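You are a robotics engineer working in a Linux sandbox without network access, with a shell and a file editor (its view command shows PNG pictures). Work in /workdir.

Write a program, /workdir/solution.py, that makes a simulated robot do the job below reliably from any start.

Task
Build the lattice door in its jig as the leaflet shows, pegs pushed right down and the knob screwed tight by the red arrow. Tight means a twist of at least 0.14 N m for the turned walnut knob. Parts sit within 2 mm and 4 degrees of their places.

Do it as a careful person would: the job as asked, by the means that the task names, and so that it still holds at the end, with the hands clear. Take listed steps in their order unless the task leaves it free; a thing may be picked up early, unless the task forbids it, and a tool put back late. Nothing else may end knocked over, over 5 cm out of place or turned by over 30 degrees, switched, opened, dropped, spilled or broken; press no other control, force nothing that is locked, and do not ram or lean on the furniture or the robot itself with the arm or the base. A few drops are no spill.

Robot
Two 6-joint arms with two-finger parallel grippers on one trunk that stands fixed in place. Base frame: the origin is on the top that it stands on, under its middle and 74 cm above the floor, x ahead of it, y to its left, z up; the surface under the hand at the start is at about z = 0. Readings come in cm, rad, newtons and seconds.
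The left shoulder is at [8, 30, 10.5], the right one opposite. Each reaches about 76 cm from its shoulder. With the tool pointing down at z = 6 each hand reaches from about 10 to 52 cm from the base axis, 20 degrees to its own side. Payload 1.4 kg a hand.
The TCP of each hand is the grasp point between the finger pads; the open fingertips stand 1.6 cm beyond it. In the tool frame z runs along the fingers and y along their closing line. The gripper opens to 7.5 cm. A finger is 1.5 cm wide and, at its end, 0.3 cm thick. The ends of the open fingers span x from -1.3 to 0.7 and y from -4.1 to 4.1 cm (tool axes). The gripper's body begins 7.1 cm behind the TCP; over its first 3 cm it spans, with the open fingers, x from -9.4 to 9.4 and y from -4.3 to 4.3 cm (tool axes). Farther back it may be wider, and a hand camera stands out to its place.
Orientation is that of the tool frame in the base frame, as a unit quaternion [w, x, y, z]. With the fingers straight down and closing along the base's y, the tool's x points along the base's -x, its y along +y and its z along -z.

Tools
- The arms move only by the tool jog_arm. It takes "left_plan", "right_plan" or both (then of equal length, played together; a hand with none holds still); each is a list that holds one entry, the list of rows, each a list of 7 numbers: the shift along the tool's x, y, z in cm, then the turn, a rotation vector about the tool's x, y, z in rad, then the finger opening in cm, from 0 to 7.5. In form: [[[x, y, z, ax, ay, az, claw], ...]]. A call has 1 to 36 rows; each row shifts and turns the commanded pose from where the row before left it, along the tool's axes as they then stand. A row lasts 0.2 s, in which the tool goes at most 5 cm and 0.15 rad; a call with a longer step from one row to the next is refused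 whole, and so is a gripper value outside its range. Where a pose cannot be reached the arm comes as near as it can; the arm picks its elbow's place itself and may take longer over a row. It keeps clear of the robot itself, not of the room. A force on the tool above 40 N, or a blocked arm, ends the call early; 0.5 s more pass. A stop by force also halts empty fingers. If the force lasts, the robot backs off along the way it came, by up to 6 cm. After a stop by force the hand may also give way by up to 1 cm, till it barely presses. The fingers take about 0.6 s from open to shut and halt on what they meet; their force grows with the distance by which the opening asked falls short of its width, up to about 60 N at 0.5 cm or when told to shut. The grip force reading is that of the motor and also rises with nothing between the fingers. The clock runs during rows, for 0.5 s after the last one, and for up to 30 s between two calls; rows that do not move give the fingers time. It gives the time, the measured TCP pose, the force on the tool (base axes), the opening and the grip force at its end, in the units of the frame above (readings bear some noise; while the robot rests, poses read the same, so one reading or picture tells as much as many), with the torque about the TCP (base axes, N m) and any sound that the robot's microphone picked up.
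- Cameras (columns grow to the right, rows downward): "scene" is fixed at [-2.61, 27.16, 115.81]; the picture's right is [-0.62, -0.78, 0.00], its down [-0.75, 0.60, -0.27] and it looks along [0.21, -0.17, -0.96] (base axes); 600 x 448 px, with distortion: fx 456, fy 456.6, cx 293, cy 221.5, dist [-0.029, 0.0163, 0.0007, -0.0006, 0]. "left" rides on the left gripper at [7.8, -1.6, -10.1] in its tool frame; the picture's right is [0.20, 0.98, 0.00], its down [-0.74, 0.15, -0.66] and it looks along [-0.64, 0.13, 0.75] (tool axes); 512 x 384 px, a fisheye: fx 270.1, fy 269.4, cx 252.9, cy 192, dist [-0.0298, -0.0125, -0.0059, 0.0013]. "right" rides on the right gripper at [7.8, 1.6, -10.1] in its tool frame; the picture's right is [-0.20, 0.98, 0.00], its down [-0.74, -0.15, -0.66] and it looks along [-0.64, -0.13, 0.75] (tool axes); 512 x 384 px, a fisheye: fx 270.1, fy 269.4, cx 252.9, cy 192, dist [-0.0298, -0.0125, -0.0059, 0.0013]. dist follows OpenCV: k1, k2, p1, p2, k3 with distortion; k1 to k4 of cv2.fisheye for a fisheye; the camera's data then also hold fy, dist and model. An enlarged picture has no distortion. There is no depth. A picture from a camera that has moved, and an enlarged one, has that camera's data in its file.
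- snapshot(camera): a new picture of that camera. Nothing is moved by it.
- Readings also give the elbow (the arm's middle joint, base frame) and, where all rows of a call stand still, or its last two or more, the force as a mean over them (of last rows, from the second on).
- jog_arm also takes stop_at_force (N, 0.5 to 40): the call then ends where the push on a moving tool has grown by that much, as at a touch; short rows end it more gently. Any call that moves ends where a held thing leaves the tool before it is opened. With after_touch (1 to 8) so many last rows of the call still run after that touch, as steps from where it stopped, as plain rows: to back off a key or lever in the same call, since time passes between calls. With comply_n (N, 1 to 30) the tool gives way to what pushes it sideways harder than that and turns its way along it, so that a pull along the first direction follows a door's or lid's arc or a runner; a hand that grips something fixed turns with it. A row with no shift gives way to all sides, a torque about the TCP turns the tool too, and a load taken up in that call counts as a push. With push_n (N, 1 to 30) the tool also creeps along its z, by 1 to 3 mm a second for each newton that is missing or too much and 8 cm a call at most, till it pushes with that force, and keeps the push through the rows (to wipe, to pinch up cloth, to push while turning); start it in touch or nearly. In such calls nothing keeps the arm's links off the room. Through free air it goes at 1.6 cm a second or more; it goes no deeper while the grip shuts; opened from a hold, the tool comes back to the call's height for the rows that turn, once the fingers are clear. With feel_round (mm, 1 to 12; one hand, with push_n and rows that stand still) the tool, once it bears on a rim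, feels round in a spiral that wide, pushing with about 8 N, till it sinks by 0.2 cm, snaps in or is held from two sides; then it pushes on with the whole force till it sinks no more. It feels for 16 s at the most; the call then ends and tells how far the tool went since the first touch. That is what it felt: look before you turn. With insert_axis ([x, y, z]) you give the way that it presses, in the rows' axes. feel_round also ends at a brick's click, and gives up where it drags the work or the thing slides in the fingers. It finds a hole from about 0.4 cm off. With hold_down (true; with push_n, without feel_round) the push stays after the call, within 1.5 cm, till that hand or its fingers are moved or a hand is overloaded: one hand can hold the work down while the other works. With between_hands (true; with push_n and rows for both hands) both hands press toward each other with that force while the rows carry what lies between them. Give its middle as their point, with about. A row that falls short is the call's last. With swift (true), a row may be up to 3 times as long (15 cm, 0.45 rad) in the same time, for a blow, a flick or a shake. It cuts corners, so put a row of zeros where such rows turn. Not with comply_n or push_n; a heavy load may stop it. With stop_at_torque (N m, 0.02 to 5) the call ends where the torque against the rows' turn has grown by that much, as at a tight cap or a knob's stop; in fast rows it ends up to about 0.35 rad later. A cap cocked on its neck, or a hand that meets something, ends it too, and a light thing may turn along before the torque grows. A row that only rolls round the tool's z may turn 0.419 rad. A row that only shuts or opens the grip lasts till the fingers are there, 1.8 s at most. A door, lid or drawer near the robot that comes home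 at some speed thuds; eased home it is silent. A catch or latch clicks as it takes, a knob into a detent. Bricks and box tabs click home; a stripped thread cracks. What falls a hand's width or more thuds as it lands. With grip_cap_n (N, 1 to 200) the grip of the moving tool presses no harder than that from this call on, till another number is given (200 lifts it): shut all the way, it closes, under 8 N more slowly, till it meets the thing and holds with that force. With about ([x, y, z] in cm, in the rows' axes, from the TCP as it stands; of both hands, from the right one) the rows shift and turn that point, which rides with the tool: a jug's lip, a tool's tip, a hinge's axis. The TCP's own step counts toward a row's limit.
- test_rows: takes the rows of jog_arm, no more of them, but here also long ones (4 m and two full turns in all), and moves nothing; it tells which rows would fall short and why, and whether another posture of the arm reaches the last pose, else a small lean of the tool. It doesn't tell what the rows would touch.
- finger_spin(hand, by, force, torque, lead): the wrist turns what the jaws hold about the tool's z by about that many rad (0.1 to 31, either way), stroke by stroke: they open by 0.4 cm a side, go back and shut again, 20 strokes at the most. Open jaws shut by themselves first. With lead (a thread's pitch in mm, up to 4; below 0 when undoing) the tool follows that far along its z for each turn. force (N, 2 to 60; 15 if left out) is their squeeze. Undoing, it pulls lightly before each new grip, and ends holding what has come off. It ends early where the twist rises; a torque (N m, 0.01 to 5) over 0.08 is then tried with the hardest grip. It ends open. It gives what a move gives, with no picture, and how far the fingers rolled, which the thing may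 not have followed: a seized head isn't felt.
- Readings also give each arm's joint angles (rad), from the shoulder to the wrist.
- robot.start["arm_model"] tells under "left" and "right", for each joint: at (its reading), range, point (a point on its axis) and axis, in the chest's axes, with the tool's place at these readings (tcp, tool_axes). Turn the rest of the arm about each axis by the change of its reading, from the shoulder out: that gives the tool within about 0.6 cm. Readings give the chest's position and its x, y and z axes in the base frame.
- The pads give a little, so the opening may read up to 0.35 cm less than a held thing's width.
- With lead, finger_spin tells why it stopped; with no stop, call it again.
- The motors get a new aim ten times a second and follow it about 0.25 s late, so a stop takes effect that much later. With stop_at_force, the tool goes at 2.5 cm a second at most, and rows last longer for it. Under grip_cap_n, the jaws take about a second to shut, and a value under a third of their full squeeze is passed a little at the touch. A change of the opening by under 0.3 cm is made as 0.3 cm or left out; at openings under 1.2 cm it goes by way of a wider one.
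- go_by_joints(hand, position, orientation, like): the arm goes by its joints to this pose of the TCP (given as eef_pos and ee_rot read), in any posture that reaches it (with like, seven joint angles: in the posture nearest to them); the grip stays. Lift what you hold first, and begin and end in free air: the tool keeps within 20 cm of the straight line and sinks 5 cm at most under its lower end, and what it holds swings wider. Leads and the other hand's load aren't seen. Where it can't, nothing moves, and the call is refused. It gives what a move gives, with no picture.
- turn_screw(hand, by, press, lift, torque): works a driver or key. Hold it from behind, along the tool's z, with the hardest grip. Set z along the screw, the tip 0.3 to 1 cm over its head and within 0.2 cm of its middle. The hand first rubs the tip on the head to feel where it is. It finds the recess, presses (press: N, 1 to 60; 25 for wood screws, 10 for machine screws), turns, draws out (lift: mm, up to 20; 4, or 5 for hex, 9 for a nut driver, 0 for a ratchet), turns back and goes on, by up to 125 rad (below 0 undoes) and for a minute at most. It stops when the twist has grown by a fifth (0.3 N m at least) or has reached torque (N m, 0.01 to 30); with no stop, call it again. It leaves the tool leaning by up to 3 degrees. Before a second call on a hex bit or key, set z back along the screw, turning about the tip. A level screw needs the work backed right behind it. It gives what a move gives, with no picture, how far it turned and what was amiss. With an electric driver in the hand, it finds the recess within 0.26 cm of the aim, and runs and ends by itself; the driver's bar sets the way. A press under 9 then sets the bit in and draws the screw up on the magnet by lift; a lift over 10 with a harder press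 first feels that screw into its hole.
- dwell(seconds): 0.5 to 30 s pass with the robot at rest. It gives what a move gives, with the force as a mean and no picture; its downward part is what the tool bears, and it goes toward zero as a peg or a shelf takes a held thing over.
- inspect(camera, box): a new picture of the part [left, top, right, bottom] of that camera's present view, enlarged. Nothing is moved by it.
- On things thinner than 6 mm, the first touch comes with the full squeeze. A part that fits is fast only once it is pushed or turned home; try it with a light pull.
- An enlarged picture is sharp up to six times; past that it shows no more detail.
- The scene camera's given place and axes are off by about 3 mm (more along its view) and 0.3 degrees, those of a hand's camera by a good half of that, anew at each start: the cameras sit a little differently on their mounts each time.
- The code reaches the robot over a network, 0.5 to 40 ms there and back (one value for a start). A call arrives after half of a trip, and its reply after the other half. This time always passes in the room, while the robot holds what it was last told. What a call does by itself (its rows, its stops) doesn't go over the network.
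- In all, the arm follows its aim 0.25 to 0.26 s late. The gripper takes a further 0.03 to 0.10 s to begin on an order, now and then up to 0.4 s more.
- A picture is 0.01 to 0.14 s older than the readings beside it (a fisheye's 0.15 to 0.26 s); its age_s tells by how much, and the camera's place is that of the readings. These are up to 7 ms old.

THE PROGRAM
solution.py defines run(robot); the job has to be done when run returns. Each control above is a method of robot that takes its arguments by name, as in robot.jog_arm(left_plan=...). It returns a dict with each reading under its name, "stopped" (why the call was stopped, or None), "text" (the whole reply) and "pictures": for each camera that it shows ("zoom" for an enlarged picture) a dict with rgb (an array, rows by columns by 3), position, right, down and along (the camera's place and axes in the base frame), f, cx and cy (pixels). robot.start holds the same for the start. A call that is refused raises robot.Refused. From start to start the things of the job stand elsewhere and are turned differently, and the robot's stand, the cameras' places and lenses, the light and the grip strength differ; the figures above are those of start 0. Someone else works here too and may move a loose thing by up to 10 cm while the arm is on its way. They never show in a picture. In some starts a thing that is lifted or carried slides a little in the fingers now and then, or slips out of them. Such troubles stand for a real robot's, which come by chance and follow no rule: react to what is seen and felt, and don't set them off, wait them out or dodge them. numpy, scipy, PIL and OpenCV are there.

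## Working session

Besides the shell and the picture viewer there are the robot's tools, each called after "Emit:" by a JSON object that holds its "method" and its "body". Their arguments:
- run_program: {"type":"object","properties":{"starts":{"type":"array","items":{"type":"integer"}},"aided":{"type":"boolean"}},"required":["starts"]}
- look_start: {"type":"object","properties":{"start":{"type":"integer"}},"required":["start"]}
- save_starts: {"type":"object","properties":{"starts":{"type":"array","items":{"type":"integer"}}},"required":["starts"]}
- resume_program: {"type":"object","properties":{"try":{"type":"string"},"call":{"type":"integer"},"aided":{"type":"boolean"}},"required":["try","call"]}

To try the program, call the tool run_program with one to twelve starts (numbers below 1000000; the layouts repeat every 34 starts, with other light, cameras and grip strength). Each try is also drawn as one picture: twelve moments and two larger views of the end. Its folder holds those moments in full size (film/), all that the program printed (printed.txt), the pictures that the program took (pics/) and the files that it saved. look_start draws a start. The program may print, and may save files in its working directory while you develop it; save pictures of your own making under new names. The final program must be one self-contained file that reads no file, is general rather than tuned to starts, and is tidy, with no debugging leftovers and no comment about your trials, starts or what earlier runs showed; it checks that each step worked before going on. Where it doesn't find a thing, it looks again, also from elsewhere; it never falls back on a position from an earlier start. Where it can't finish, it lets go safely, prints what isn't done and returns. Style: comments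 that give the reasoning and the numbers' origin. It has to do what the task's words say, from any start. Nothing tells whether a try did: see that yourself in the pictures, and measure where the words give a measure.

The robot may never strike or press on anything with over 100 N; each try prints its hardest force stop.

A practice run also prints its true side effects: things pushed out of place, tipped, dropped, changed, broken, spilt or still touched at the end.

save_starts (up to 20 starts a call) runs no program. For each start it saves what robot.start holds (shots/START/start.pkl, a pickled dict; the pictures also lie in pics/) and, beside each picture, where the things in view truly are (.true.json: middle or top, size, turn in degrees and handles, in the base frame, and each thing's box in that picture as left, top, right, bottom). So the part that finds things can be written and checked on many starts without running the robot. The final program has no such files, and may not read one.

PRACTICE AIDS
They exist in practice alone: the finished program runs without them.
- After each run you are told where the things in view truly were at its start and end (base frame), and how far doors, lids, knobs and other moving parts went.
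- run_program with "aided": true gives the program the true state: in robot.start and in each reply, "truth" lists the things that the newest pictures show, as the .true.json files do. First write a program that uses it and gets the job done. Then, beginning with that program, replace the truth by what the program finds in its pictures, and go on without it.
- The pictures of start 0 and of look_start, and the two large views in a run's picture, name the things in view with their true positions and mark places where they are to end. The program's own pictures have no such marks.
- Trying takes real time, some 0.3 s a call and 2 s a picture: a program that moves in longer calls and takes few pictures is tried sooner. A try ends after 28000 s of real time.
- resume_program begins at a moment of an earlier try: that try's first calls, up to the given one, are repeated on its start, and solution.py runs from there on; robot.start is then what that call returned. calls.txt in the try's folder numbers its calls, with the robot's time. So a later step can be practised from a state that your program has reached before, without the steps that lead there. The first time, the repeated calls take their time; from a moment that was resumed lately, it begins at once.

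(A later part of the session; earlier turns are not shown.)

View /workdir/tmp/m.png

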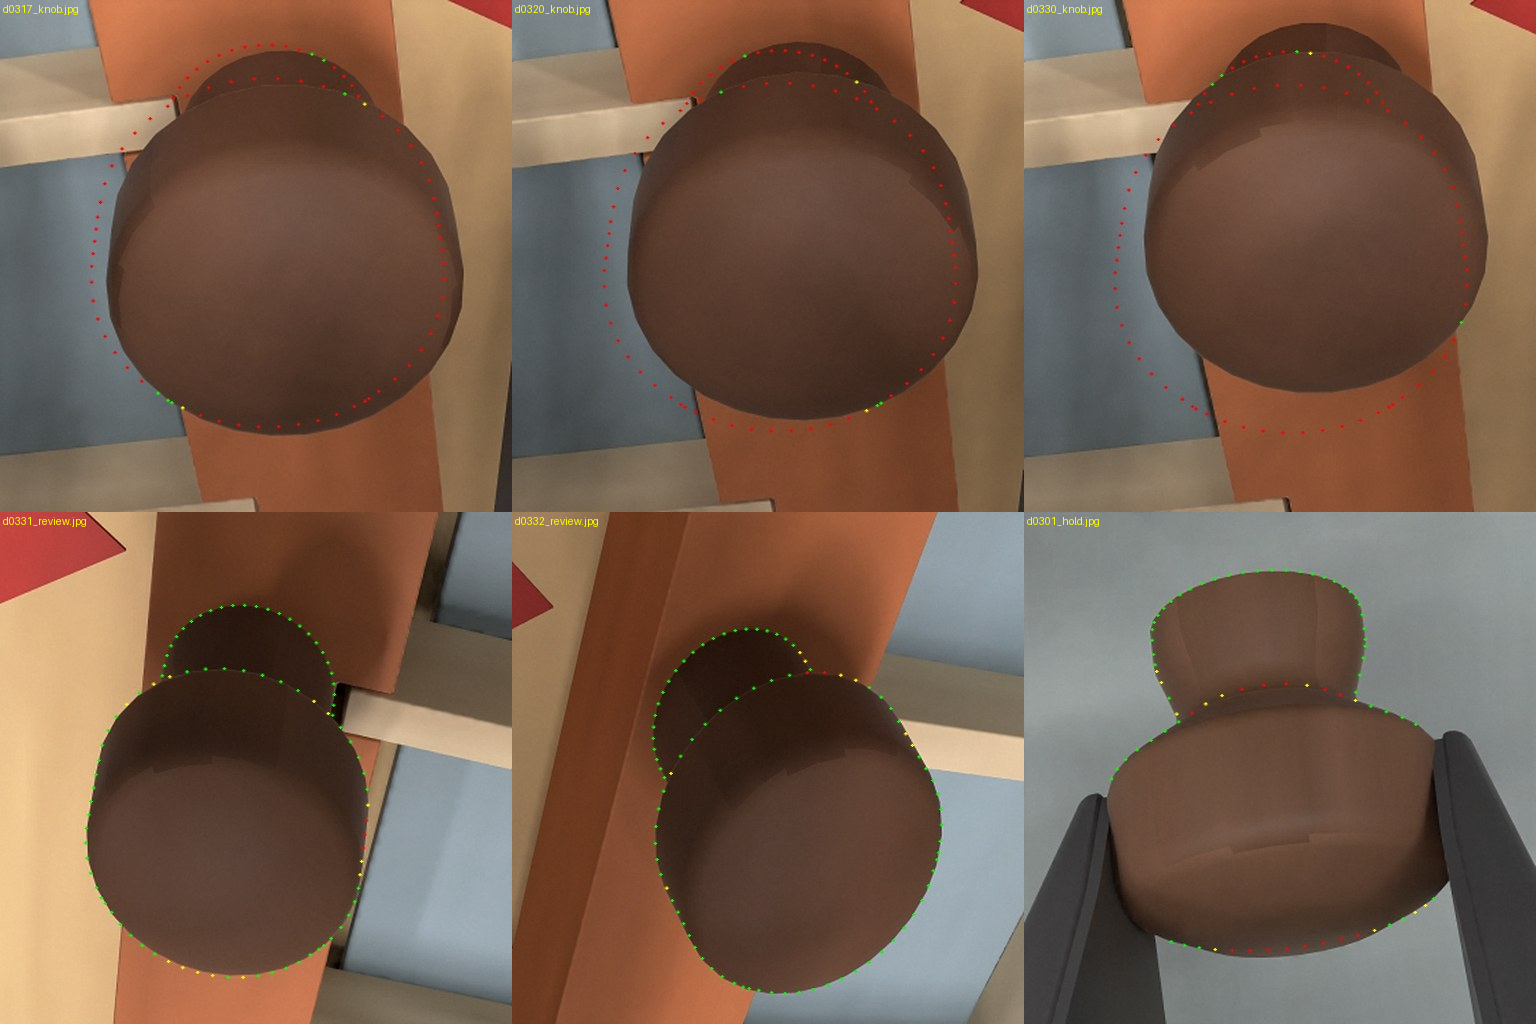

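```bash
cd /workdir; f() { sed 's/  */ /g;s/\[ /[/g;s/ \]/]/g;s/ sd .*//;s/\] \[0.00.*/]/' | cut -c1-130; }; awk '/CARRY plain/{f=1} f' runs/034_start3/log.txt | head -62 | f; echo; awk '/CARRY plain/{f=1} f' runs/034_start29/log.txt | head -44 | grep -v "hold\|sight" | f
```

```text
 226 CARRY plain stile left cost 0.1 +z [24.136 60.058 0.8] None spare 2.0 
 228 sight 0.40 364 [-1.087 1.429 0.037 0.509 0.158 -0.037] arm [0.131 -0.102 -0.157]
 229 sight 0.56 248 [-0.117 0.003 0.023 -0.01 0.081 -0.014] arm [0.162 0.034 -0.041]
 230 grasp miss [0.013 -0.042 -0.046 -0.129 -0.199 0.114] sag [-0.234 0.111 -0.15] 0.0
 231 width 2.51 2.6 59.9
 233 hold 0.56 152 [0.288 0.008 -0.058 0.106 -0.024 -0.039]
 237 watched True
 237 attempt 0 [1 -1 1] [0. 0. 0. 0. 0. 0.]
 239 align 0.68 489 [0.026 -0.057 0.097]
 240 side 0.66 353 [0.006 0.036 -0.03] eye [-0.058 0.874 0.482]
 240 hold 0.33 336 [-0.713 -0. -0.054 0.147 0.117 -0.019]
 240 hold 0.35 498 [-0.037 -0.012 0.01 0.29 0.056 0.036]
 243 align 0.68 430 [0.021 0.042 0.018]
 243 hold 0.45 165 [0.03 0.004 0.022 -0.015 0.033 0.012]
 243 above [-3. -1.1 9.2] far [-1.9 16.9] roll 0.1
 244 [-4.5 -2. -2.7] far [-2.8 6.9] roll 0.2
 245 [2.2 -1.8 -2.6] far [-1.4 5.5] roll 0.4
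 246 [2. -3. -1.1] far [-2.2 3.2] roll 0.6
 247 [2.1 3.9 1.2] far [3.1 2.8] roll -0.6
 248 [0.2 0.6 -0.8] far [0.6 2.3] roll 0.1
 249 align 0.73 298 [0.05 -0.034 0.075]
 250 side 0.66 367 [-0.004 -0.002 -0.011] eye [-0.07 0.84 0.538]
 250 hold 0.35 312 [-0.112 0. -0.005 0.034 0.786 -0.039]
 250 hold 0.39 480 [-0.02 0.001 -0.001 0.072 0.098 0.171]
 250 seen [-0.3 0.7 -1.6] far [0.9 5.8] roll -0.1
 252 [-5.1 -1.2 -1.5] far [-2.2 5.1] roll 0.7
 253 align 0.71 312 [-0.031 -0.121 0.022]
 254 side 0.61 317 [-0.004 0.003 -0.002] eye [-0.061 0.842 0.537]
 254 hold 0.31 293 [-0.363 -0. -0.007 -0.027 0.187 -0.024]
 254 hold 0.37 466 [0.006 -0.003 0.005 -0.231 0.006 -0.001]
 254 seen [-4.1 -1.4 -1.2] far [-2.5 5.8] roll 0.6
 256 [-1.1 0.6 2.1] far [0.5 5.2] roll 0.0
 258 align 0.73 299 [0.047 0.135 0.005]
 259 side 0.69 351 [-0. -0. -0.004] eye [-0.07 0.843 0.533]
 259 hold 0.32 332 [0.003 -0. 0.002 0.09 0.174 0.034]
 259 hold 0.37 504 [-0.022 0.001 -0. 0.21 0.061 0.089]
 259 seen [-0.8 1.2 2.2] far [1. 5.8] roll -0.3
 260 [-1.9 -2.3 14.4] far [-3.1 16.1] roll 0.6
 260 attempt 1 [-1 -1 1] [0.02 -0.104 0.055 -0.582 -0.058 -0.164]
 262 align 0.70 430 [-0.077 -0.012 -0.058]
 263 side 0.71 303 [-0.002 0.003 -0.002] eye [-0.064 0.864 0.499]
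 263 hold 0.31 331 [0.02 -0. 0.018 0.005 0.005 0.009]
 263 hold 0.36 499 [-0.003 0.005 -0.003 0.127 -0.008 -0.041]
 265 align 0.71 440 [0.035 0.009 0.032]
 265 hold 0.42 165 [-0.024 0.002 0.01 -0.047 0.049 -0.024]
 266 above [-3.1 -1.7 9.5] far [-1.7 18.1] roll -0.0
 267 [-0.7 0.9 4.9] far [0.3 12.] roll -0.8
 267 [7.9 -1.1 5.8] far [0.5 8.8] roll -0.7
 268 [10.5 -1.6 5.4] far [-0.3 -1.9] roll -0.4
 269 [9.3 2.5 5.5] far [6.5 -1.4] roll -1.3
 270 [8.1 0.1 4.5] far [1.5 -2.2] roll -0.4
 271 align 0.72 287 [0.002 -0.195 0.041]
 272 side 0.67 370 [-0.003 0.007 -0.005] eye [-0.05 0.836 0.546]
 272 hold 0.31 308 [0.002 -0. -0.023 -0.001 0.201 0.005]
 272 hold 0.36 479 [0.006 -0.003 0.002 -0.092 -0.03 -0.025]
 272 seen [11. 0.5 6.1] far [1.7 -1.9] roll -0.4
 274 [-4.8 -9.5 0.7] far [-9.7 4.4] roll 1.9
 275 align 0.71 352 [-0.007 0.202 0.077]
 277 side 0.52 298 [-0.003 0.004 -0.] eye [-0.077 0.851 0.52]
 277 hold 0.28 324 [0.078 -0.001 -0.004 0.106 1.951 -0.015]
 277 hold 0.34 494 [0.015 -0.001 -0. 0.205 -0.066 -0.135]
 277 seen [-4.9 -8.2 5.6] far [-10.7 2.] roll 1.8

 244 CARRY plain stile left cost 0.1 +z [30.836 42.672 0.8] None spare 2.0 
 248 grasp miss [0.056 -0.056 -0.05 0.008 0.11 -0.024] sag [0.126 0.142 -0.158] 0.0
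 248 width 2.51 2.6 54.6
 254 watched True
 254 attempt 0 [1 -1 1] [0. 0. 0. 0. 0. 0.]
 256 align 0.66 512 [0.069 -0.044 0.113]
 257 side 0.66 330 [-0.045 0.134 -0.114] eye [-0.054 0.867 0.495]
 259 align 0.67 445 [0.001 -0.04 0.027]
 260 above [-3.3 -1.4 7.1] far [-1.7 15.7] roll 0.3
 260 [-4.2 -2.1 0.1] far [-3. 9.3] roll -0.0
 261 [1.9 -2.1 -0.] far [-2.3 6.3] roll 0.2
 262 [2.9 -2.3 0.2] far [-2.3 -1.] roll -0.1
 263 [3.2 1.8 0.7] far [2.2 -1.9] roll -0.7
 264 [0.7 -2.5 -0.4] far [-2.5 -1.6] roll 0.2
 265 align 0.70 296 [0.115 0.021 0.031]
 267 side 0.70 301 [-0.007 0. -0.009] eye [-0.061 0.832 0.552]
 267 seen [0.6 -2.5 0.] far [-1.4 -0.] roll -0.6
 268 [0.1 -1.3 -0.3] far [-1.8 -0.3] roll 0.2
 276 refit studded stile 0.62 551 [0.401 0.469 0.572] [0.047 0.02]
 276 review 0.60 696 1 [[-2.3, 0.5, -0.5], [-2.8, 0.5, -0.3]]
 282 refit studded stile 0.63 527 [0.455 0.579 0.538] [0.044 0.019]
 282 review 0.59 677 1 [[-2.3, 0.5, -0.3], [-2.7, 0.5, -0.2]]
 289 refit studded stile 0.65 526 [0.421 0.485 0.567] [0.045 0.019]
 289 review 0.60 711 1 [[-2.5, 0.5, -0.1], [-3.0, 0.5, 0.2]]
 289 TROUBLE the plain stile is not home
 290 [0, 1, 2, 2, 3, 4, 4, 1] kno+z(23,-37,1.2) peg+z(29,-30,1.4) peg+z(30,-27,2.3) peg+z(33,-27,2.3) bra+z(28,-17,1.5) sho+z(28,-
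 324 id [38.434 16.54 1.816] [('plain', '+z', 1387, (700, 694, 0.1, np.float64(0.1))), ('plain', '+z', 1368, (696, 679, 0.1, np.fl
 324 round plain stile [741 260 263 597]
 324 [0, 1, 2, 2, 3, 4, 4, 1] kno+z(23,-37,1.2) peg+z(29,-30,1.4) peg+z(30,-27,2.3) peg+z(33,-27,2.3) bra+z(28,-17,1.5) sho+z(28,-
 324 TROUBLE no plain stile was to be had
 357 id [38.334 16.541 1.8] [('plain', '+z', 1522, (710, 820, 0.1, np.float64(0.1))), ('plain', '+z', 1497, (796, 709, 0.1, np.flo
 357 round plain stile [860 373 367 733]
 357 [0, 1, 2, 2, 3, 4, 4, 1] kno+z(23,-37,1.2) peg+z(29,-30,1.4) peg+z(30,-27,2.3) peg+z(33,-27,2.3) bra+z(28,-17,1.5) sho+z(28,-
 357 TROUBLE no plain stile was to be had
 392 id [38.464 16.637 1.803] [('plain', '+z', 1418, (720, 711, 0.1, np.float64(0.1))), ('plain', '+z', 1417, (713, 718, 0.1, np.f
 392 round plain stile [786 302 302 644]
```

```bash
cd /workdir; f() { sed 's/  */ /g;s/\[ /[/g;s/ \]/]/g;s/ sd .*//;s/\] \[0.00.*/]/' | cut -c1-130; }; awk '/CARRY plain/{f=1} f' runs/034_start8/log.txt | grep -v "hold\|sight\|side\|align" | head -66 | f; grep -v OBJECTION runs/034_start22/log.txt | tail -n +8 | f; grep OBJ runs/034_start22/log.txt | sed 's/row [0-9, ]* (/(/' | cut -c1-130 | tail -8
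```

```text
 209 CARRY plain stile left cost 0.1 +z [34.296 38.647 0.8] None spare 2.0 
 214 grasp miss [0.009 -0.057 -0.025 -0.009 -0.255 -0.265] sag [-0.108 0.124 -0.115] 0.0
 215 width 2.51 2.6 49.7
 220 watched True
 220 attempt 0 [1 -1 1] [0. 0. 0. 0. 0. 0.]
 226 above [-3.1 -1. 7.6] far [-0.8 16.7] roll 0.0
 227 [-3.7 -2.4 -0.9] far [-1.4 10.] roll -0.1
 228 [2.7 -3.5 -1.] far [-2.6 6.3] roll 0.3
 229 [3.8 -4.3 -0.2] far [-2.7 -1.5] roll 0.1
 229 [3.6 0.6 1.1] far [2.2 -0.9] roll -0.6
 230 [1. -1. -0.] far [-0.8 -0.9] roll 0.3
 233 seen [-0.3 0.5 0.7] far [0.6 -0.2] roll 0.3
 234 [-0.5 -1.1 -0.1] far [-1.6 0.1] roll 0.2
 241 refit studded stile 0.54 487 [-0.72 -0.166 -0.078] [0.051 0.022]
 241 review 0.58 673 1 [[0.7, 0.1, -1.1], [0.1, 0.1, -0.3]]
 241 refit plain stile 0.65 483 [-0.01 -0.053 0.014] [0.05 0.018]
 241 CHECKPOINT 450 rail
 248 CARRY rail left cost 1.7 +z [25.236 44.259 0.8] [34.577 43.409 0.8] spare 2.0 
 252 grasp miss [-0.055 0.003 0.031 -0.211 -0.041 -0.032] sag [-0.131 0.099 0.024] 0.0
 252 width 2.53 2.6 50.2
 259 set down [0.078 -0.066 -0.055 -0.326 -0.259 0.043]
 260 CARRY rail left cost 0.1 +z [34.643 43.487 0.8] None spare 2.0 
 264 grasp miss [0.079 0.047 0.014 -0.266 -0.06 0.113] sag [0.044 0.111 -0.051] 0.0
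 264 width 2.51 2.6 50.1
 270 watched True
 270 attempt 0 [1 1 1] [0. 0. 0. 0. 0. 0.]
 276 above [-3.6 -0.6 9.5] far [-0.4 21.6] roll 0.1
 277 [-2.1 -2.3 6.9] far [-2.3 16.2] roll -0.5
 278 [10.2 -4.4 7.8] far [-4.7 10.6] roll -0.9
 279 [10.3 -3.8 7.7] far [-5. 1.2] roll -1.2
 280 [10.9 2.1 8.5] far [4.6 -1.] roll 0.2
 281 [9.4 -1. 8.3] far [-0.7 -1.2] roll -0.4
 284 seen [14.1 1. 10.8] far [-0. -0.3] roll -0.2
 286 [-0.8 -2.1 8.] far [-0.9 6.7] roll -0.3
 289 seen [-1.3 -3.7 8.2] far [-0.9 6.4] roll -1.1
 291 [13.6 -2.2 10.5] far [-2.9 -0.5] roll -0.7
 294 seen [12.6 -0.3 10.9] far [-1.9 -1.] roll -0.1
 295 [-0.9 1. 19.5] far [0.6 20.5] roll -0.1
 295 attempt 1 [-1 1 1] [0.049 -0.007 0.101 -0.32 -0.06 0.058]
 302 above [-1.6 -0.8 11.9] far [-2.3 22.3] roll -0.0
 303 [-6.3 -2.6 -2.] far [-1.7 13.7] roll -0.2
 304 [6.6 -1.2 1.2] far [-1.2 9.7] roll 0.3
 305 [6.3 -2. 8.2] far [-1.9 8.6] roll 0.1
 306 [5.1 6.6 8.] far [2. 8.9] roll 1.1
 307 [2.2 -0.9 6.6] far [-1.7 8.5] roll -0.3
 311 seen [1.3 -0.2 6.3] far [-1.4 8.9] roll -0.3
 313 [-10.3 -3.1 1.3] far [-1.4 9.8] roll -0.3
 316 seen [-15.6 -3. 1.8] far [-0.3 10.7] roll -0.0
 318 [2.4 -2.6 7.6] far [-4.2 8.2] roll -0.1
 321 seen [1.5 -3.3 7.6] far [-5. 8.4] roll -0.2
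 322 [0.7 -2.9 21.4] far [-3.2 21.2] roll -0.1
 322 attempt 2 [1 1 1] [0.142 -0.035 0.451 -0.276 -0.86 0.149]
 328 above [-3.1 -0.9 12.] far [-1.1 23.6] roll -0.1
 329 [-2.2 -2. 6.6] far [-2.1 17.2] roll -0.5
 330 [10.6 -3.9 7.1] far [-4. 10.2] roll -0.8
 331 [9.9 -3.6 7.3] far [-5.9 -0.2] roll -1.1
 331 [10.1 1.5 8.] far [3.5 -0.2] roll 0.2
 332 [8.2 -2.1 7.5] far [-2.8 0.5] roll -0.5
 335 seen [13.3 -0.7 10.8] far [-1.8 1.4] roll 0.5
 337 [-0.7 -1.5 8.2] far [-1.2 8.6] roll 0.1
 340 seen [-1.8 -1.9 8.4] far [-1.7 9.7] roll 0.5
 343 [12.9 -1. 9.1] far [-1.1 0.7] roll -0.4
 346 seen [15.7 -0.6 11.4] far [-1.4 0.9] roll -0.1
 347 [-0.2 0.4 20.3] far [-0.4 21.4] roll 0.3
 347 attempt 3 [-1 1 1] [0.091 0.098 0.109 -0.13 0.005 0.214]
 353 above [-2.7 -2.1 12.1] far [-2.8 23.7] roll -0.0
 17 cal left 0.47 461 [-0.042 -0.054 0.103 0.275 -0.279 0.172]
  13   OBJECTION 2 left hand would fall short: (row 23: the arm would meet the robot's body; short by 0.3 cm and 0.052 rad
  13   OBJECTION 3 left hand would fall short: (row 20: the arm would meet the robot's body; short by 0.3 cm a
  13   OBJECTION 3 left hand would fall short: (row 20: the arm would meet the robot's body; short
  14   OBJECTION 4 left hand would fall short: (row 19: the arm would meet the robot's body; s
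  14   OBJECTION 4 left hand would fall short: (row 19: the arm would meet the robot's body; s
  14   OBJECTION 3 left hand would fall short: (row 31: the arm would meet the robot's body; short by 1.3 cm and 0.105 rad; anothe
```

```bash
cd /workdir; ls; wc -l parts/*; cat build.py; cat parts/00_head* parts/10_shapes* parts/15_things*
```

```text
build.py
lg.sh
lg2.sh
mont.py
parts
pics
runs
shots
solution.py
src
start0
tmp
   107 parts/00_head.py
    86 parts/10_shapes.py
   211 parts/15_things.py
   250 parts/20_vision.py
   370 parts/30_arm.py
   209 parts/40_bench.py
   471 parts/50_survey.py
   163 parts/60_handling.py
   146 parts/70_plan.py
   308 parts/80_fitting.py
   101 parts/90_job.py
  2422 total
import glob,sys,re
src=''.join(open(f).read() for f in sorted(glob.glob('/workdir/parts/*.py')))
args=sys.argv[1:]
if args and args[0]=='final':
    src=''.join(l for l in src.splitlines(True) if '#DBG' not in l)
else:
    src+='\n'+open('/workdir/src/dbg.py').read()
    for a in args: src+='\n'+open(a).read()
open('/workdir/solution.py','w').write(src.rstrip()+'\n')
compile(src,'solution.py','exec')
"""Build the lattice door in its jig.

The arms' readings are degrees off and the joints of the door have about half a millimetre of play, so the
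work is guided by sight: models of the jig and of the parts are fitted to the edges in enlarged pictures.
The jig tells where a hand truly is, the fit of a held part tells how it sits in the fingers, and the hand
is moved till the part stands over its place. Lengths are in cm, angles in rad; a pose is a 4 x 4 matrix.
"""
import collections
import itertools
import math

import cv2
import numpy as np
from scipy.linalg import block_diag
from scipy.spatial import ConvexHull
from scipy.spatial.distance import cdist
from scipy.spatial.transform import Rotation

# ---------------------------------------------------------------------------------------------- geometry

X, Y, Z = np.eye(3)


def unit(v):
    return v / (np.linalg.norm(v, axis=-1, keepdims=True) + 1e-12)


def rot(vector):
    return cv2.Rodrigues(np.asarray(vector, float))[0]


def rotvec(matrix):
    return Rotation.from_matrix(matrix).as_rotvec()


def swung(a, b):
    """The shortest turn from one direction to another."""
    return rot(unit(np.cross(a, b)) * math.atan2(np.linalg.norm(np.cross(a, b)), a @ b))


def pose(place=(0, 0, 0), axes=None):
    result = np.eye(4)
    result[:3, 3] = place
    if axes is not None:
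        result[:3, :3] = axes
    return result


def turned(vector):
    return pose(axes=rot(vector))


def inv(a):
    return pose(-a[:3, :3].T @ a[:3, 3], a[:3, :3].T)


def apply(a, points):
    return np.asarray(points, float) @ a[:3, :3].T + a[:3, 3]


def shifted(a, by):
    return pose(by) @ a


def twist(six):
    """A small motion, given as three shifts and three turns, as a pose."""
    return pose(six[:3], rot(six[3:]))


def untwist(a):
    return np.concatenate([a[:3, 3], rotvec(a[:3, :3])])


def spread(frame, deviations):
    """The covariance of a twist that has these standard deviations in a frame, as seen outside that frame."""
    axes = frame[:3, :3]
    carry = np.block([[axes, np.cross(frame[:3, 3], axes.T).T], [0 * axes, axes]]) * deviations
    return carry @ carry.T


def blend(a, b, share):
    """The pose that lies this share of the straight way from a to b."""
    axes = a[:3, :3] @ rot(share * rotvec(a[:3, :3].T @ b[:3, :3]))
    return pose(a[:3, 3] + share * (b[:3, 3] - a[:3, 3]), axes)


def gap(a, b):
    """The distance and the angle between two poses."""
    cosine = (np.sum(a[:3, :3] * b[:3, :3]) - 1) / 2
    return float(np.linalg.norm(a[:3, 3] - b[:3, 3])), math.acos(min(1.0, max(-1.0, cosine)))


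def line(start, end, step):
    """Poses along the straight way, at most a step (and 0.04 rad for each cm of it) apart."""
    distance, angle = gap(start, end)
    count = max(1, math.ceil(max(distance / step, angle / min(0.13, 0.04 * step + 0.01))))
    return [blend(start, end, (k + 1) / count) for k in range(count)]


def heading(vector):
    return math.atan2(vector[1], vector[0])


def wrap(angle):
    return (angle + math.pi) % (2 * math.pi) - math.pi


# ------------------------------------------------------------------------------------------------ shapes

MAT, BLACK, BLUE, PLY, BEECH, CHERRY, WALNUT, MAPLE, WHITE, BRASS, OTHER = range(11)


class Block:
    """A convex piece of one material: its corners, its faces' planes and its edges."""

    def __init__(self, corners, material):
        hull = ConvexHull(corners)
        self.corners, self.material = hull.points[hull.vertices], material
        self.planes = hull.equations[np.unique(np.round(hull.equations, 5) + 0.0, axis=0, return_index=True)[1]]
        self.edges = []
        for i, (triangle, beside) in enumerate(zip(hull.simplices, hull.neighbors)):
            for k, j in enumerate(beside):
                one, other = hull.equations[i, :3], hull.equations[j, :3]
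                if j > i and one @ other < 0.99999:
                    self.edges.append((*hull.points[np.delete(triangle, k)], one, other))

    def depth(self, points):
        """How far points lie inside (negative outside)."""
        return -(points @ self.planes[:, :3].T + self.planes[:, 3]).max(axis=-1)


def box(xs, ys, zs, material):
    return Block(list(itertools.product(xs, ys, zs)), material)


def lathe(profile, material, at=(0, 0)):
    """A round piece about an upright axis, from (radius, height) pairs."""
    angles = np.arange(24) * math.pi / 12
    return Block([(at[0] + r * math.cos(a), at[1] + r * math.sin(a), z) for r, z in profile for a in angles], material)


def ring(x, y, z, radius):
    angles = np.arange(13) * math.pi / 6
    radius *= 1.025  # the middles of the twelve chords then lie on the circle
    return [(x + radius * math.cos(a), y + radius * math.sin(a), z) for a in angles]


class Shape:
    """A rigid union of blocks, with sample points along the edges that show and along marks on top faces."""

    def __init__(self, blocks, marks=(), spacing=0.3):
        self.blocks = blocks
        corners = np.vstack([b.corners for b in blocks])
        self.low, self.high = corners.min(axis=0), corners.max(axis=0)
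        self.radius = np.linalg.norm(corners, axis=1).max()
        most = max(len(b.planes) for b in blocks)
        self.planes = np.array([np.resize(b.planes, (most, 4)) for b in blocks])
        lines = [(*edge, b.material) for b in blocks for edge in b.edges]
        lines += [(np.array(a), np.array(b), Z, Z, OTHER) for mark in marks for a, b in zip(mark, mark[1:])]
        rows = []
        for a, b, one, other, material in lines:
            length = np.linalg.norm(b - a)
            count = max(math.ceil(length / spacing), 2 if length > 0.35 else 1)
            for share in (np.arange(count) + 0.5) / count:
                rows.append([*(a + share * (b - a)), *(b - a) / count, *one, *other, material])
        rows = np.array(rows)
        points, one, other = rows[:, :3], rows[:, 6:9], rows[:, 9:12]
        # An edge that lies within the union, or on a face that runs on into the next block, does not show.
        covered = [self.depth(points + 0.01 * (a - 0.5 * b)) > 0 for a, b in ((one, other), (other, one))]
        hollow = self.depth(points + 0.01 * (one + other)) > 0
        mark = rows[:, 12] == OTHER
        keep = mark | ~(covered[0] | covered[1]) | (hollow & (covered[0] != covered[1]))
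        self.rows, self.hollow = rows[keep], (hollow | mark)[keep]
        self.hollow_face = np.where(covered[0][:, None], other, one)[keep]
        self.smooth = (np.sum(one * other, axis=1) > 0.5)[keep] & ~self.hollow

    def depth(self, points):
        return -(points @ self.planes[..., :3].transpose(0, 2, 1) + self.planes[:, None, :, 3]).max(axis=2).min(axis=0)

    def hides(self, eye, points, margin):
        """Which points (in the shape's frame) lie behind the shape, grown by a margin, as seen from eye."""
        rays = points - eye
        with np.errstate(divide="ignore", invalid="ignore"):
            a, b = (self.low - margin - eye) / rays, (self.high + margin - eye) / rays
            hidden = np.maximum(np.minimum(a, b).max(axis=1), 0) < np.minimum(np.maximum(a, b).min(axis=1), 1)
            if hidden.any():
                slope = self.planes[..., :3] @ rays[hidden].T
                cross = (margin - self.planes[..., 3] - self.planes[..., :3] @ eye)[..., None] / slope
                enter, leave = np.where(slope < 0, cross, 0).max(axis=1), np.where(slope >= 0, cross, 1).min(axis=1)
                hidden[hidden] = (np.maximum(enter, 0) < np.minimum(leave, 1)).any(axis=0)
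        return hidden


# ------------------------------------------------------------------------------- the jig and the parts
# All sizes were measured in enlarged pictures of the things themselves.

BOARD = 1.2  # the jig's board, on which the door lies
STOP_X, STOP_Y = 9.935, 12.435  # inner faces of the jig's corner stops
ARROW = [(-10.3, 0, BOARD), (-12.11, 1.21, BOARD), (-12.11, -1.21, BOARD), (-10.3, 0, BOARD)]
CORNERS = list(itertools.product((-1, 1), repeat=2))


def jig_shape():
    blocks = [box((-12.5, 12.5), (-15, 15), (0, BOARD), PLY),
              box((-6.936, 6.936), (-9.44, 9.44), (BOARD, BOARD + 0.39), BLUE)]
    for a, b in CORNERS:
        for xs, ys in (((-3.99, 0.856), (0, 0.856)), ((0, 0.856), (-3.99, 0))):
            blocks.append(box(a * np.add(STOP_X, xs), b * np.add(STOP_Y, ys), (BOARD, BOARD + 0.54), BEECH))
    return Shape(blocks, [ARROW] + [ring(a * 11.41, b * 13.92, BOARD, 0.4) for a, b in CORNERS], spacing=0.53)


def teeth(half_length, notches, width):
    """The stretches of a part's length that are left between its notches."""
    ends = [-half_length] + [x + side * width / 2 for x in notches for side in (-1, 1)] + [half_length]
    return list(zip(ends[::2], ends[1::2]))


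def member_shape(half_length, lap_side, notches, studded=False, d=(2.635, 1.3, 0.8, 0.56, 0.6, 0.43, 1.3, 0.3, 0.4)):
    """A stile (its end laps below, lap_side -1) or a rail (laps above), with blind notches toward +y."""
    lap, half_width, half_height, notch, deep, hole, inset, stud, floor = d
    shoulder, back = half_length - lap, half_width - deep
    width, height = (-half_width, half_width), (-half_height, half_height)
    blocks = [box((-shoulder, shoulder), (-half_width, back), height, CHERRY),
              box((-shoulder, shoulder), (back, half_width), (-half_height, -floor), CHERRY)]
    blocks += [box(xs, (back, half_width), (-floor, half_height), CHERRY) for xs in teeth(shoulder, notches, notch)]
    blocks += [box((end * shoulder, end * half_length), width, (0, lap_side * half_height), CHERRY) for end in (-1, 1)]
    if studded:
        blocks.append(lathe([(stud, half_height), (stud, 1.5), (stud - 0.1, 1.6)], BRASS))
    top = max(0, lap_side * half_height)
    return Shape(blocks, [ring(end * (half_length - inset), 0, top, hole) for end in (-1, 1)])


def bar_shape(half_length, notch_side, notches, d=(0.25, 0.6, 0.56, -0.02)):
    """A lattice bar, halved from above (notch_side 1) or from below (-1) where the other bars cross it."""
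    half_width, half_height, notch, floor = d
    width = (-half_width, half_width)
    blocks = [box((-half_length, half_length), width, (notch_side * floor, -notch_side * half_height), MAPLE)]
    blocks += [box(xs, width, (notch_side * floor, notch_side * half_height), MAPLE)
               for xs in teeth(half_length, notches, notch)]
    return Shape(blocks)


def brace_shape(d=(3.15, 0.2, 0.6, 0.2)):
    """A corner brace, both ends pointed at a right angle."""
    half_length, half_width, half_height, point = d
    return Shape([Block([(a * (half_length - point * abs(b)), b * half_width, c * half_height)
                         for a, c in CORNERS for b in (-1, 0, 1)], WALNUT)], spacing=0.2)


def peg_shape(d=(0.4, 1.4, 0.1, 0.14)):
    radius, half, ease, rise = d
    return Shape([lathe([(radius - ease, -half), (radius, rise - half), (radius, half - rise), (radius - ease, half)],
                        WALNUT)], spacing=0.15)


def knob_shape():
    return Shape([lathe([(0.91, -1.25), (0.91, -0.98), (0.7, -0.34)], WALNUT),
                  lathe([(0.7, -0.34), (1.4, 0.2), (1.4, 1.07), (1.28, 1.25)], WALNUT)], spacing=0.2)


def tray_shape(d=(11.16, 13.46, 0.9, -2.6, 10.52, 1.2, 1.92, 1.22, 6.6, 3.59, 6.8, 0.66, 0.58, 0.44)):
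    """The parts board with its block for pegs and its low combs."""
    x, y, top, near, far, side, high, comb, long, inner, outer, slot, slit, hole = d
    blocks = [box((-x, x), (-y, y), (0, top), PLY), box((near, far), (-12 - side, -12 + side), (top, high), BEECH)]
    for rows, middle, spans in (((long,), 6, teeth(7.2, (-6, -3, 0, 3, 6), slot)),
                                ((inner, outer), -6.1, teeth(2.8, (-1.6, 1.6), slit))):
        blocks += [box((a * row - 0.5, a * row + 0.5), np.add(middle, ys), (top, comb), BEECH)
                   for row in rows for a in (-1, 1) for ys in spans]
    return Shape(blocks, [ring(at, -12, high, hole) for at in (-1, 2.3, 5.6, 8.9)], spacing=0.53)


JIG, TRAY = jig_shape(), tray_shape()

DOWN = np.diag([-1.0, 1, -1])  # the tool's axes with the fingers straight down
TIP_CORNERS = np.array([(0.7, 0, 1.6), (-0.45, 0, 1.6)])
# The tool's pose in a part's frame, and the width between the pads. A grip that comes askew squares the part up
# as it shuts, and so turns into another grip (after).
Grip = collections.namedtuple("Grip", "cost tool width after", defaults=(None,))
LEANS = np.arange(-0.8, 0.61, 0.2)  # below 0 the camera goes down; beyond these, it or the palm meets the bench


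def fingers_at(lean, x, floor, flip=0):
    """The tool pointing down but for a lean, its lowest tip corner at the floor and its pads' middle over x."""
    axes = rot(flip * math.pi * Z) @ DOWN @ rot(lean * Y)
    corners, pad = TIP_CORNERS @ axes.T, axes @ (0, 0, 1.1)
    return pose((x - pad[0], -pad[1], floor - corners[:, 2].min()), axes)


class Kind:
    """A kind of part: its shape, the poses in which it looks the same (twins), and the ways to hold it, each
    of which stands for its twins too. A long part lies along its x and a round one along its z; +z is up in
    the door."""

    def __init__(self, name, shape, half, turns=1, reversible=False):
        self.name, self.shape, self.half = name, shape, np.array(half)
        self.material, self.round = shape.blocks[0].material, turns > 2
        self.twins = np.array([turned(2 * math.pi * k / turns * Z) @ turned(end * math.pi * X)
                               for k in range(turns) for end in range(1 + reversible)])
        faces, flips = range(2 if reversible else 4), range(3 - turns)
        # The ways in which it can lie along a heading. On its side, the knob's slim foot sinks by 0.33 rad.
        if self.round:
            rests = [turned(angle * Y) for angle in ((0, math.pi / 2) if reversible else (0, 1.24, -1.24, math.pi))]
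        else:
            rests = [turned(flip * math.pi * Z) @ turned(face * math.pi / 2 * X) for flip in flips for face in faces]
        corners = np.vstack([block.corners for block in shape.blocks if block.material != BRASS])
        self.rests = [shifted(rest, -apply(rest, corners)[:, 2].min() * Z) for rest in rests]
        self.grips = sorted(self.round_grips() if self.round else self.long_grips(faces, flips), key=lambda grip: grip.cost)
        self.last_resorts = [] if self.round else list(self.awkward_grips(faces, flips))
        r = self.half.min()
        self.spheres = np.array([(*place, r) for place in itertools.product(
            *(np.linspace(r - h, h - r, math.ceil((h - r) / max(r, 0.4) / 0.7) + 1) for h in self.half))])

    def section(self, face):
        """With this face up: the turn that brings it there, the half width and height, and the height for the
        fingertips, which stay 0.2 cm above the underside if they can."""
        width, height = self.half[1:][::-1 if face % 2 else 1]
        return turned(face * math.pi / 2 * X), width, height, max(0.2 - height, height - 1.05) if height > 0.3 else 0.03 - height

    def long_grips(self, faces, flips):
        """Across any face, anywhere short of the ends."""
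        for face, flip, share, lean in itertools.product(faces, flips, np.linspace(-0.7, 0.7, 13 if self.half[0] > 5 else 7), LEANS):
            turn, width, _, floor = self.section(face)
            # The camera sees only what lies ahead of the fingers, so it is better to have a little more there.
            cost = 3 * abs(lean) + 3 * abs(share + 0.1 * (2 * flip - 1))
            yield Grip(cost, turn @ fingers_at(lean, share * self.half[0], floor, flip), 2 * width)

    def awkward_grips(self, faces, flips):
        """For a part that lies far off or close beside something, and only to bring it elsewhere: a bar by its very
        end, a brace from end to end, or any part with the hand canted about it, one fingertip near the ground."""
        for face, flip, lean in itertools.product(faces, flips, LEANS):
            turn, width, height, floor = self.section(face)
            if self.half[0] < 3.5:
                for aside in (-0.3, 0, 0.3):
                    tool = turned(math.pi / 2 * Z) @ fingers_at(lean, aside * width / 0.6, floor)
                    yield Grip(3 + 3 * abs(lean) + abs(aside), turn @ tool, 2 * self.half[0] - 0.1)
            elif self.half[1] < 0.3:
                for x in (0.8 - self.half[0], self.half[0] - 0.8):
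                    yield Grip(3 + 3 * abs(lean), turn @ fingers_at(lean, x, floor, flip), 2 * width)
            for share, cant in itertools.product((-0.7, -0.35, 0, 0.35, 0.7), (-0.6, -0.4, -0.2, 0.2, 0.4, 0.6)):
                askew = 2 * width * math.cos(cant) + 0.8 * abs(math.sin(cant))
                tips = max(floor, 0.03 - height + (askew / 2 + 0.9) * abs(math.sin(cant)))
                if tips < height - 0.4:
                    square = fingers_at(lean, share * self.half[0], 0, flip)
                    tool = pose((0, (height - tips) * math.tan(cant) / 2, tips), rot(cant * X)) @ square
                    cost = 3 + 3 * math.hypot(lean, 1.3 * cant) + abs(share)
                    yield Grip(cost, turn @ tool, askew, Grip(cost, turn @ shifted(square, tips * Z), 2 * width))

    def round_grips(self):
        """By the upper end: from above, and from the side for a part that lies. Taken with a lean of 0.84 rad to
        one side, it stands when the hand leans by 0.73 rad to the other."""
        radius, height = self.half[1:]
        for lean in LEANS[1:]:
            yield Grip(3 * abs(lean), fingers_at(lean, 0, height - 1.05), 2 * radius)
        for flip, lean in itertools.product((0, 1), np.arange(-0.84, 0.6, 0.14)):
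            tool = fingers_at(lean, 0.55 - height, max(0.03 - radius, -0.8), flip)
            yield Grip(1 + 3 * abs(lean), turned(math.pi / 2 * Y) @ tool, 2 * radius)

    def rest_of(self, where):
        """The rest that has the same side up as this pose."""
        return max(self.rests, key=lambda rest: ((rest @ self.twins)[:, 2, :3] @ where[2, :3]).max())

    def turns_left(self, where):
        """How many quarter turns a pose is from upright."""
        return round(math.acos(np.clip((where @ self.twins)[:, 2, 2].max(), -1, 1)) / (math.pi / 2))


STUDDED = Kind("studded stile", member_shape(12.35, -1, (-5, 0, 5), True), (12.35, 1.3, 0.8))
PLAIN = Kind("plain stile", member_shape(12.35, -1, (-5, 0, 5)), (12.35, 1.3, 0.8))
RAIL = Kind("rail", member_shape(9.85, 1, (-2.5, 2.5)), (9.85, 1.3, 0.8))
LONG = Kind("long bar", bar_shape(10.3, 1, (-5, 0, 5)), (10.3, 0.25, 0.6), 2)
SHORT = Kind("short bar", bar_shape(7.8, -1, (-2.5, 2.5)), (7.8, 0.25, 0.6), 2)
BRACE = Kind("brace", brace_shape(), (3.15, 0.2, 0.6), 2, True)
PEG = Kind("peg", peg_shape(), (0.4, 0.4, 1.4), 24, True)
KNOB = Kind("knob", knob_shape(), (1.4, 1.4, 1.25), 24)
KINDS = [STUDDED, PLAIN, RAIL, LONG, SHORT, BRACE, PEG, KNOB]


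class Slot:
    """A part's place in the jig's frame. Each guide (slot, x, y, axes) names an earlier part that it has to
    meet at that point, along those axes."""

    def __init__(self, kind, x, y, height, yaw=0.0, guides=()):
        self.kind, self.pose, self.guides = kind, pose((x, y, BOARD + height), rot(yaw * math.pi * Z)), guides


def leaflet():
    """The leaflet's steps, each a list of slots whose order is free. The red arrow lies toward -x."""
    stiles = {a: Slot(kind, a * 8.55, 0, 0.8, a / 2) for a, kind in ((-1, STUDDED), (1, PLAIN))}
    rails = {b: Slot(RAIL, 0, b * 11.05, 0.8, (b + 1) / 2, [(stiles[a], a * 8.55, b * 11.05, "xy") for a in stiles])
             for b in (-1, 1)}
    pegs = [Slot(PEG, a * 8.55, b * 11.05, 1.4, 0, [(rails[b], a * 8.55, b * 11.05, "xy")]) for a, b in CORNERS]
    longs = {a: Slot(LONG, a * 2.5, 0, 1.0, 0.5, [(rails[b], a * 2.5, b * 10, "xy") for b in rails]) for a in (-1, 1)}
    shorts = {b: Slot(SHORT, 0, b * 5, 1.0, 0, [(stiles[a], a * 7.5, b * 5, "xy") for a in stiles]
                      + [(longs[a], a * 2.5, b * 5, "xy") for a in longs]) for b in (0, -1, 1)}
    braces = [Slot(BRACE, a * 5, b * 7.5, 1.0, -a * b / 4,
                   [(longs[a], a * 2.75, b * 9.75, "x"), (rails[b], a * 2.75, b * 9.75, "y"),
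                    (stiles[a], a * 7.25, b * 5.25, "x"), (shorts[b], a * 7.25, b * 5.25, "y")]) for a, b in CORNERS]
    knob = Slot(KNOB, -8.55, 0, 2.85, 0, [(stiles[-1], -8.55, 0, "xy")])
    return [[stiles[-1]], [stiles[1]], list(rails.values()), pegs, list(longs.values()), list(shorts.values()),
            braces, [knob]]


STEPS = leaflet()
```

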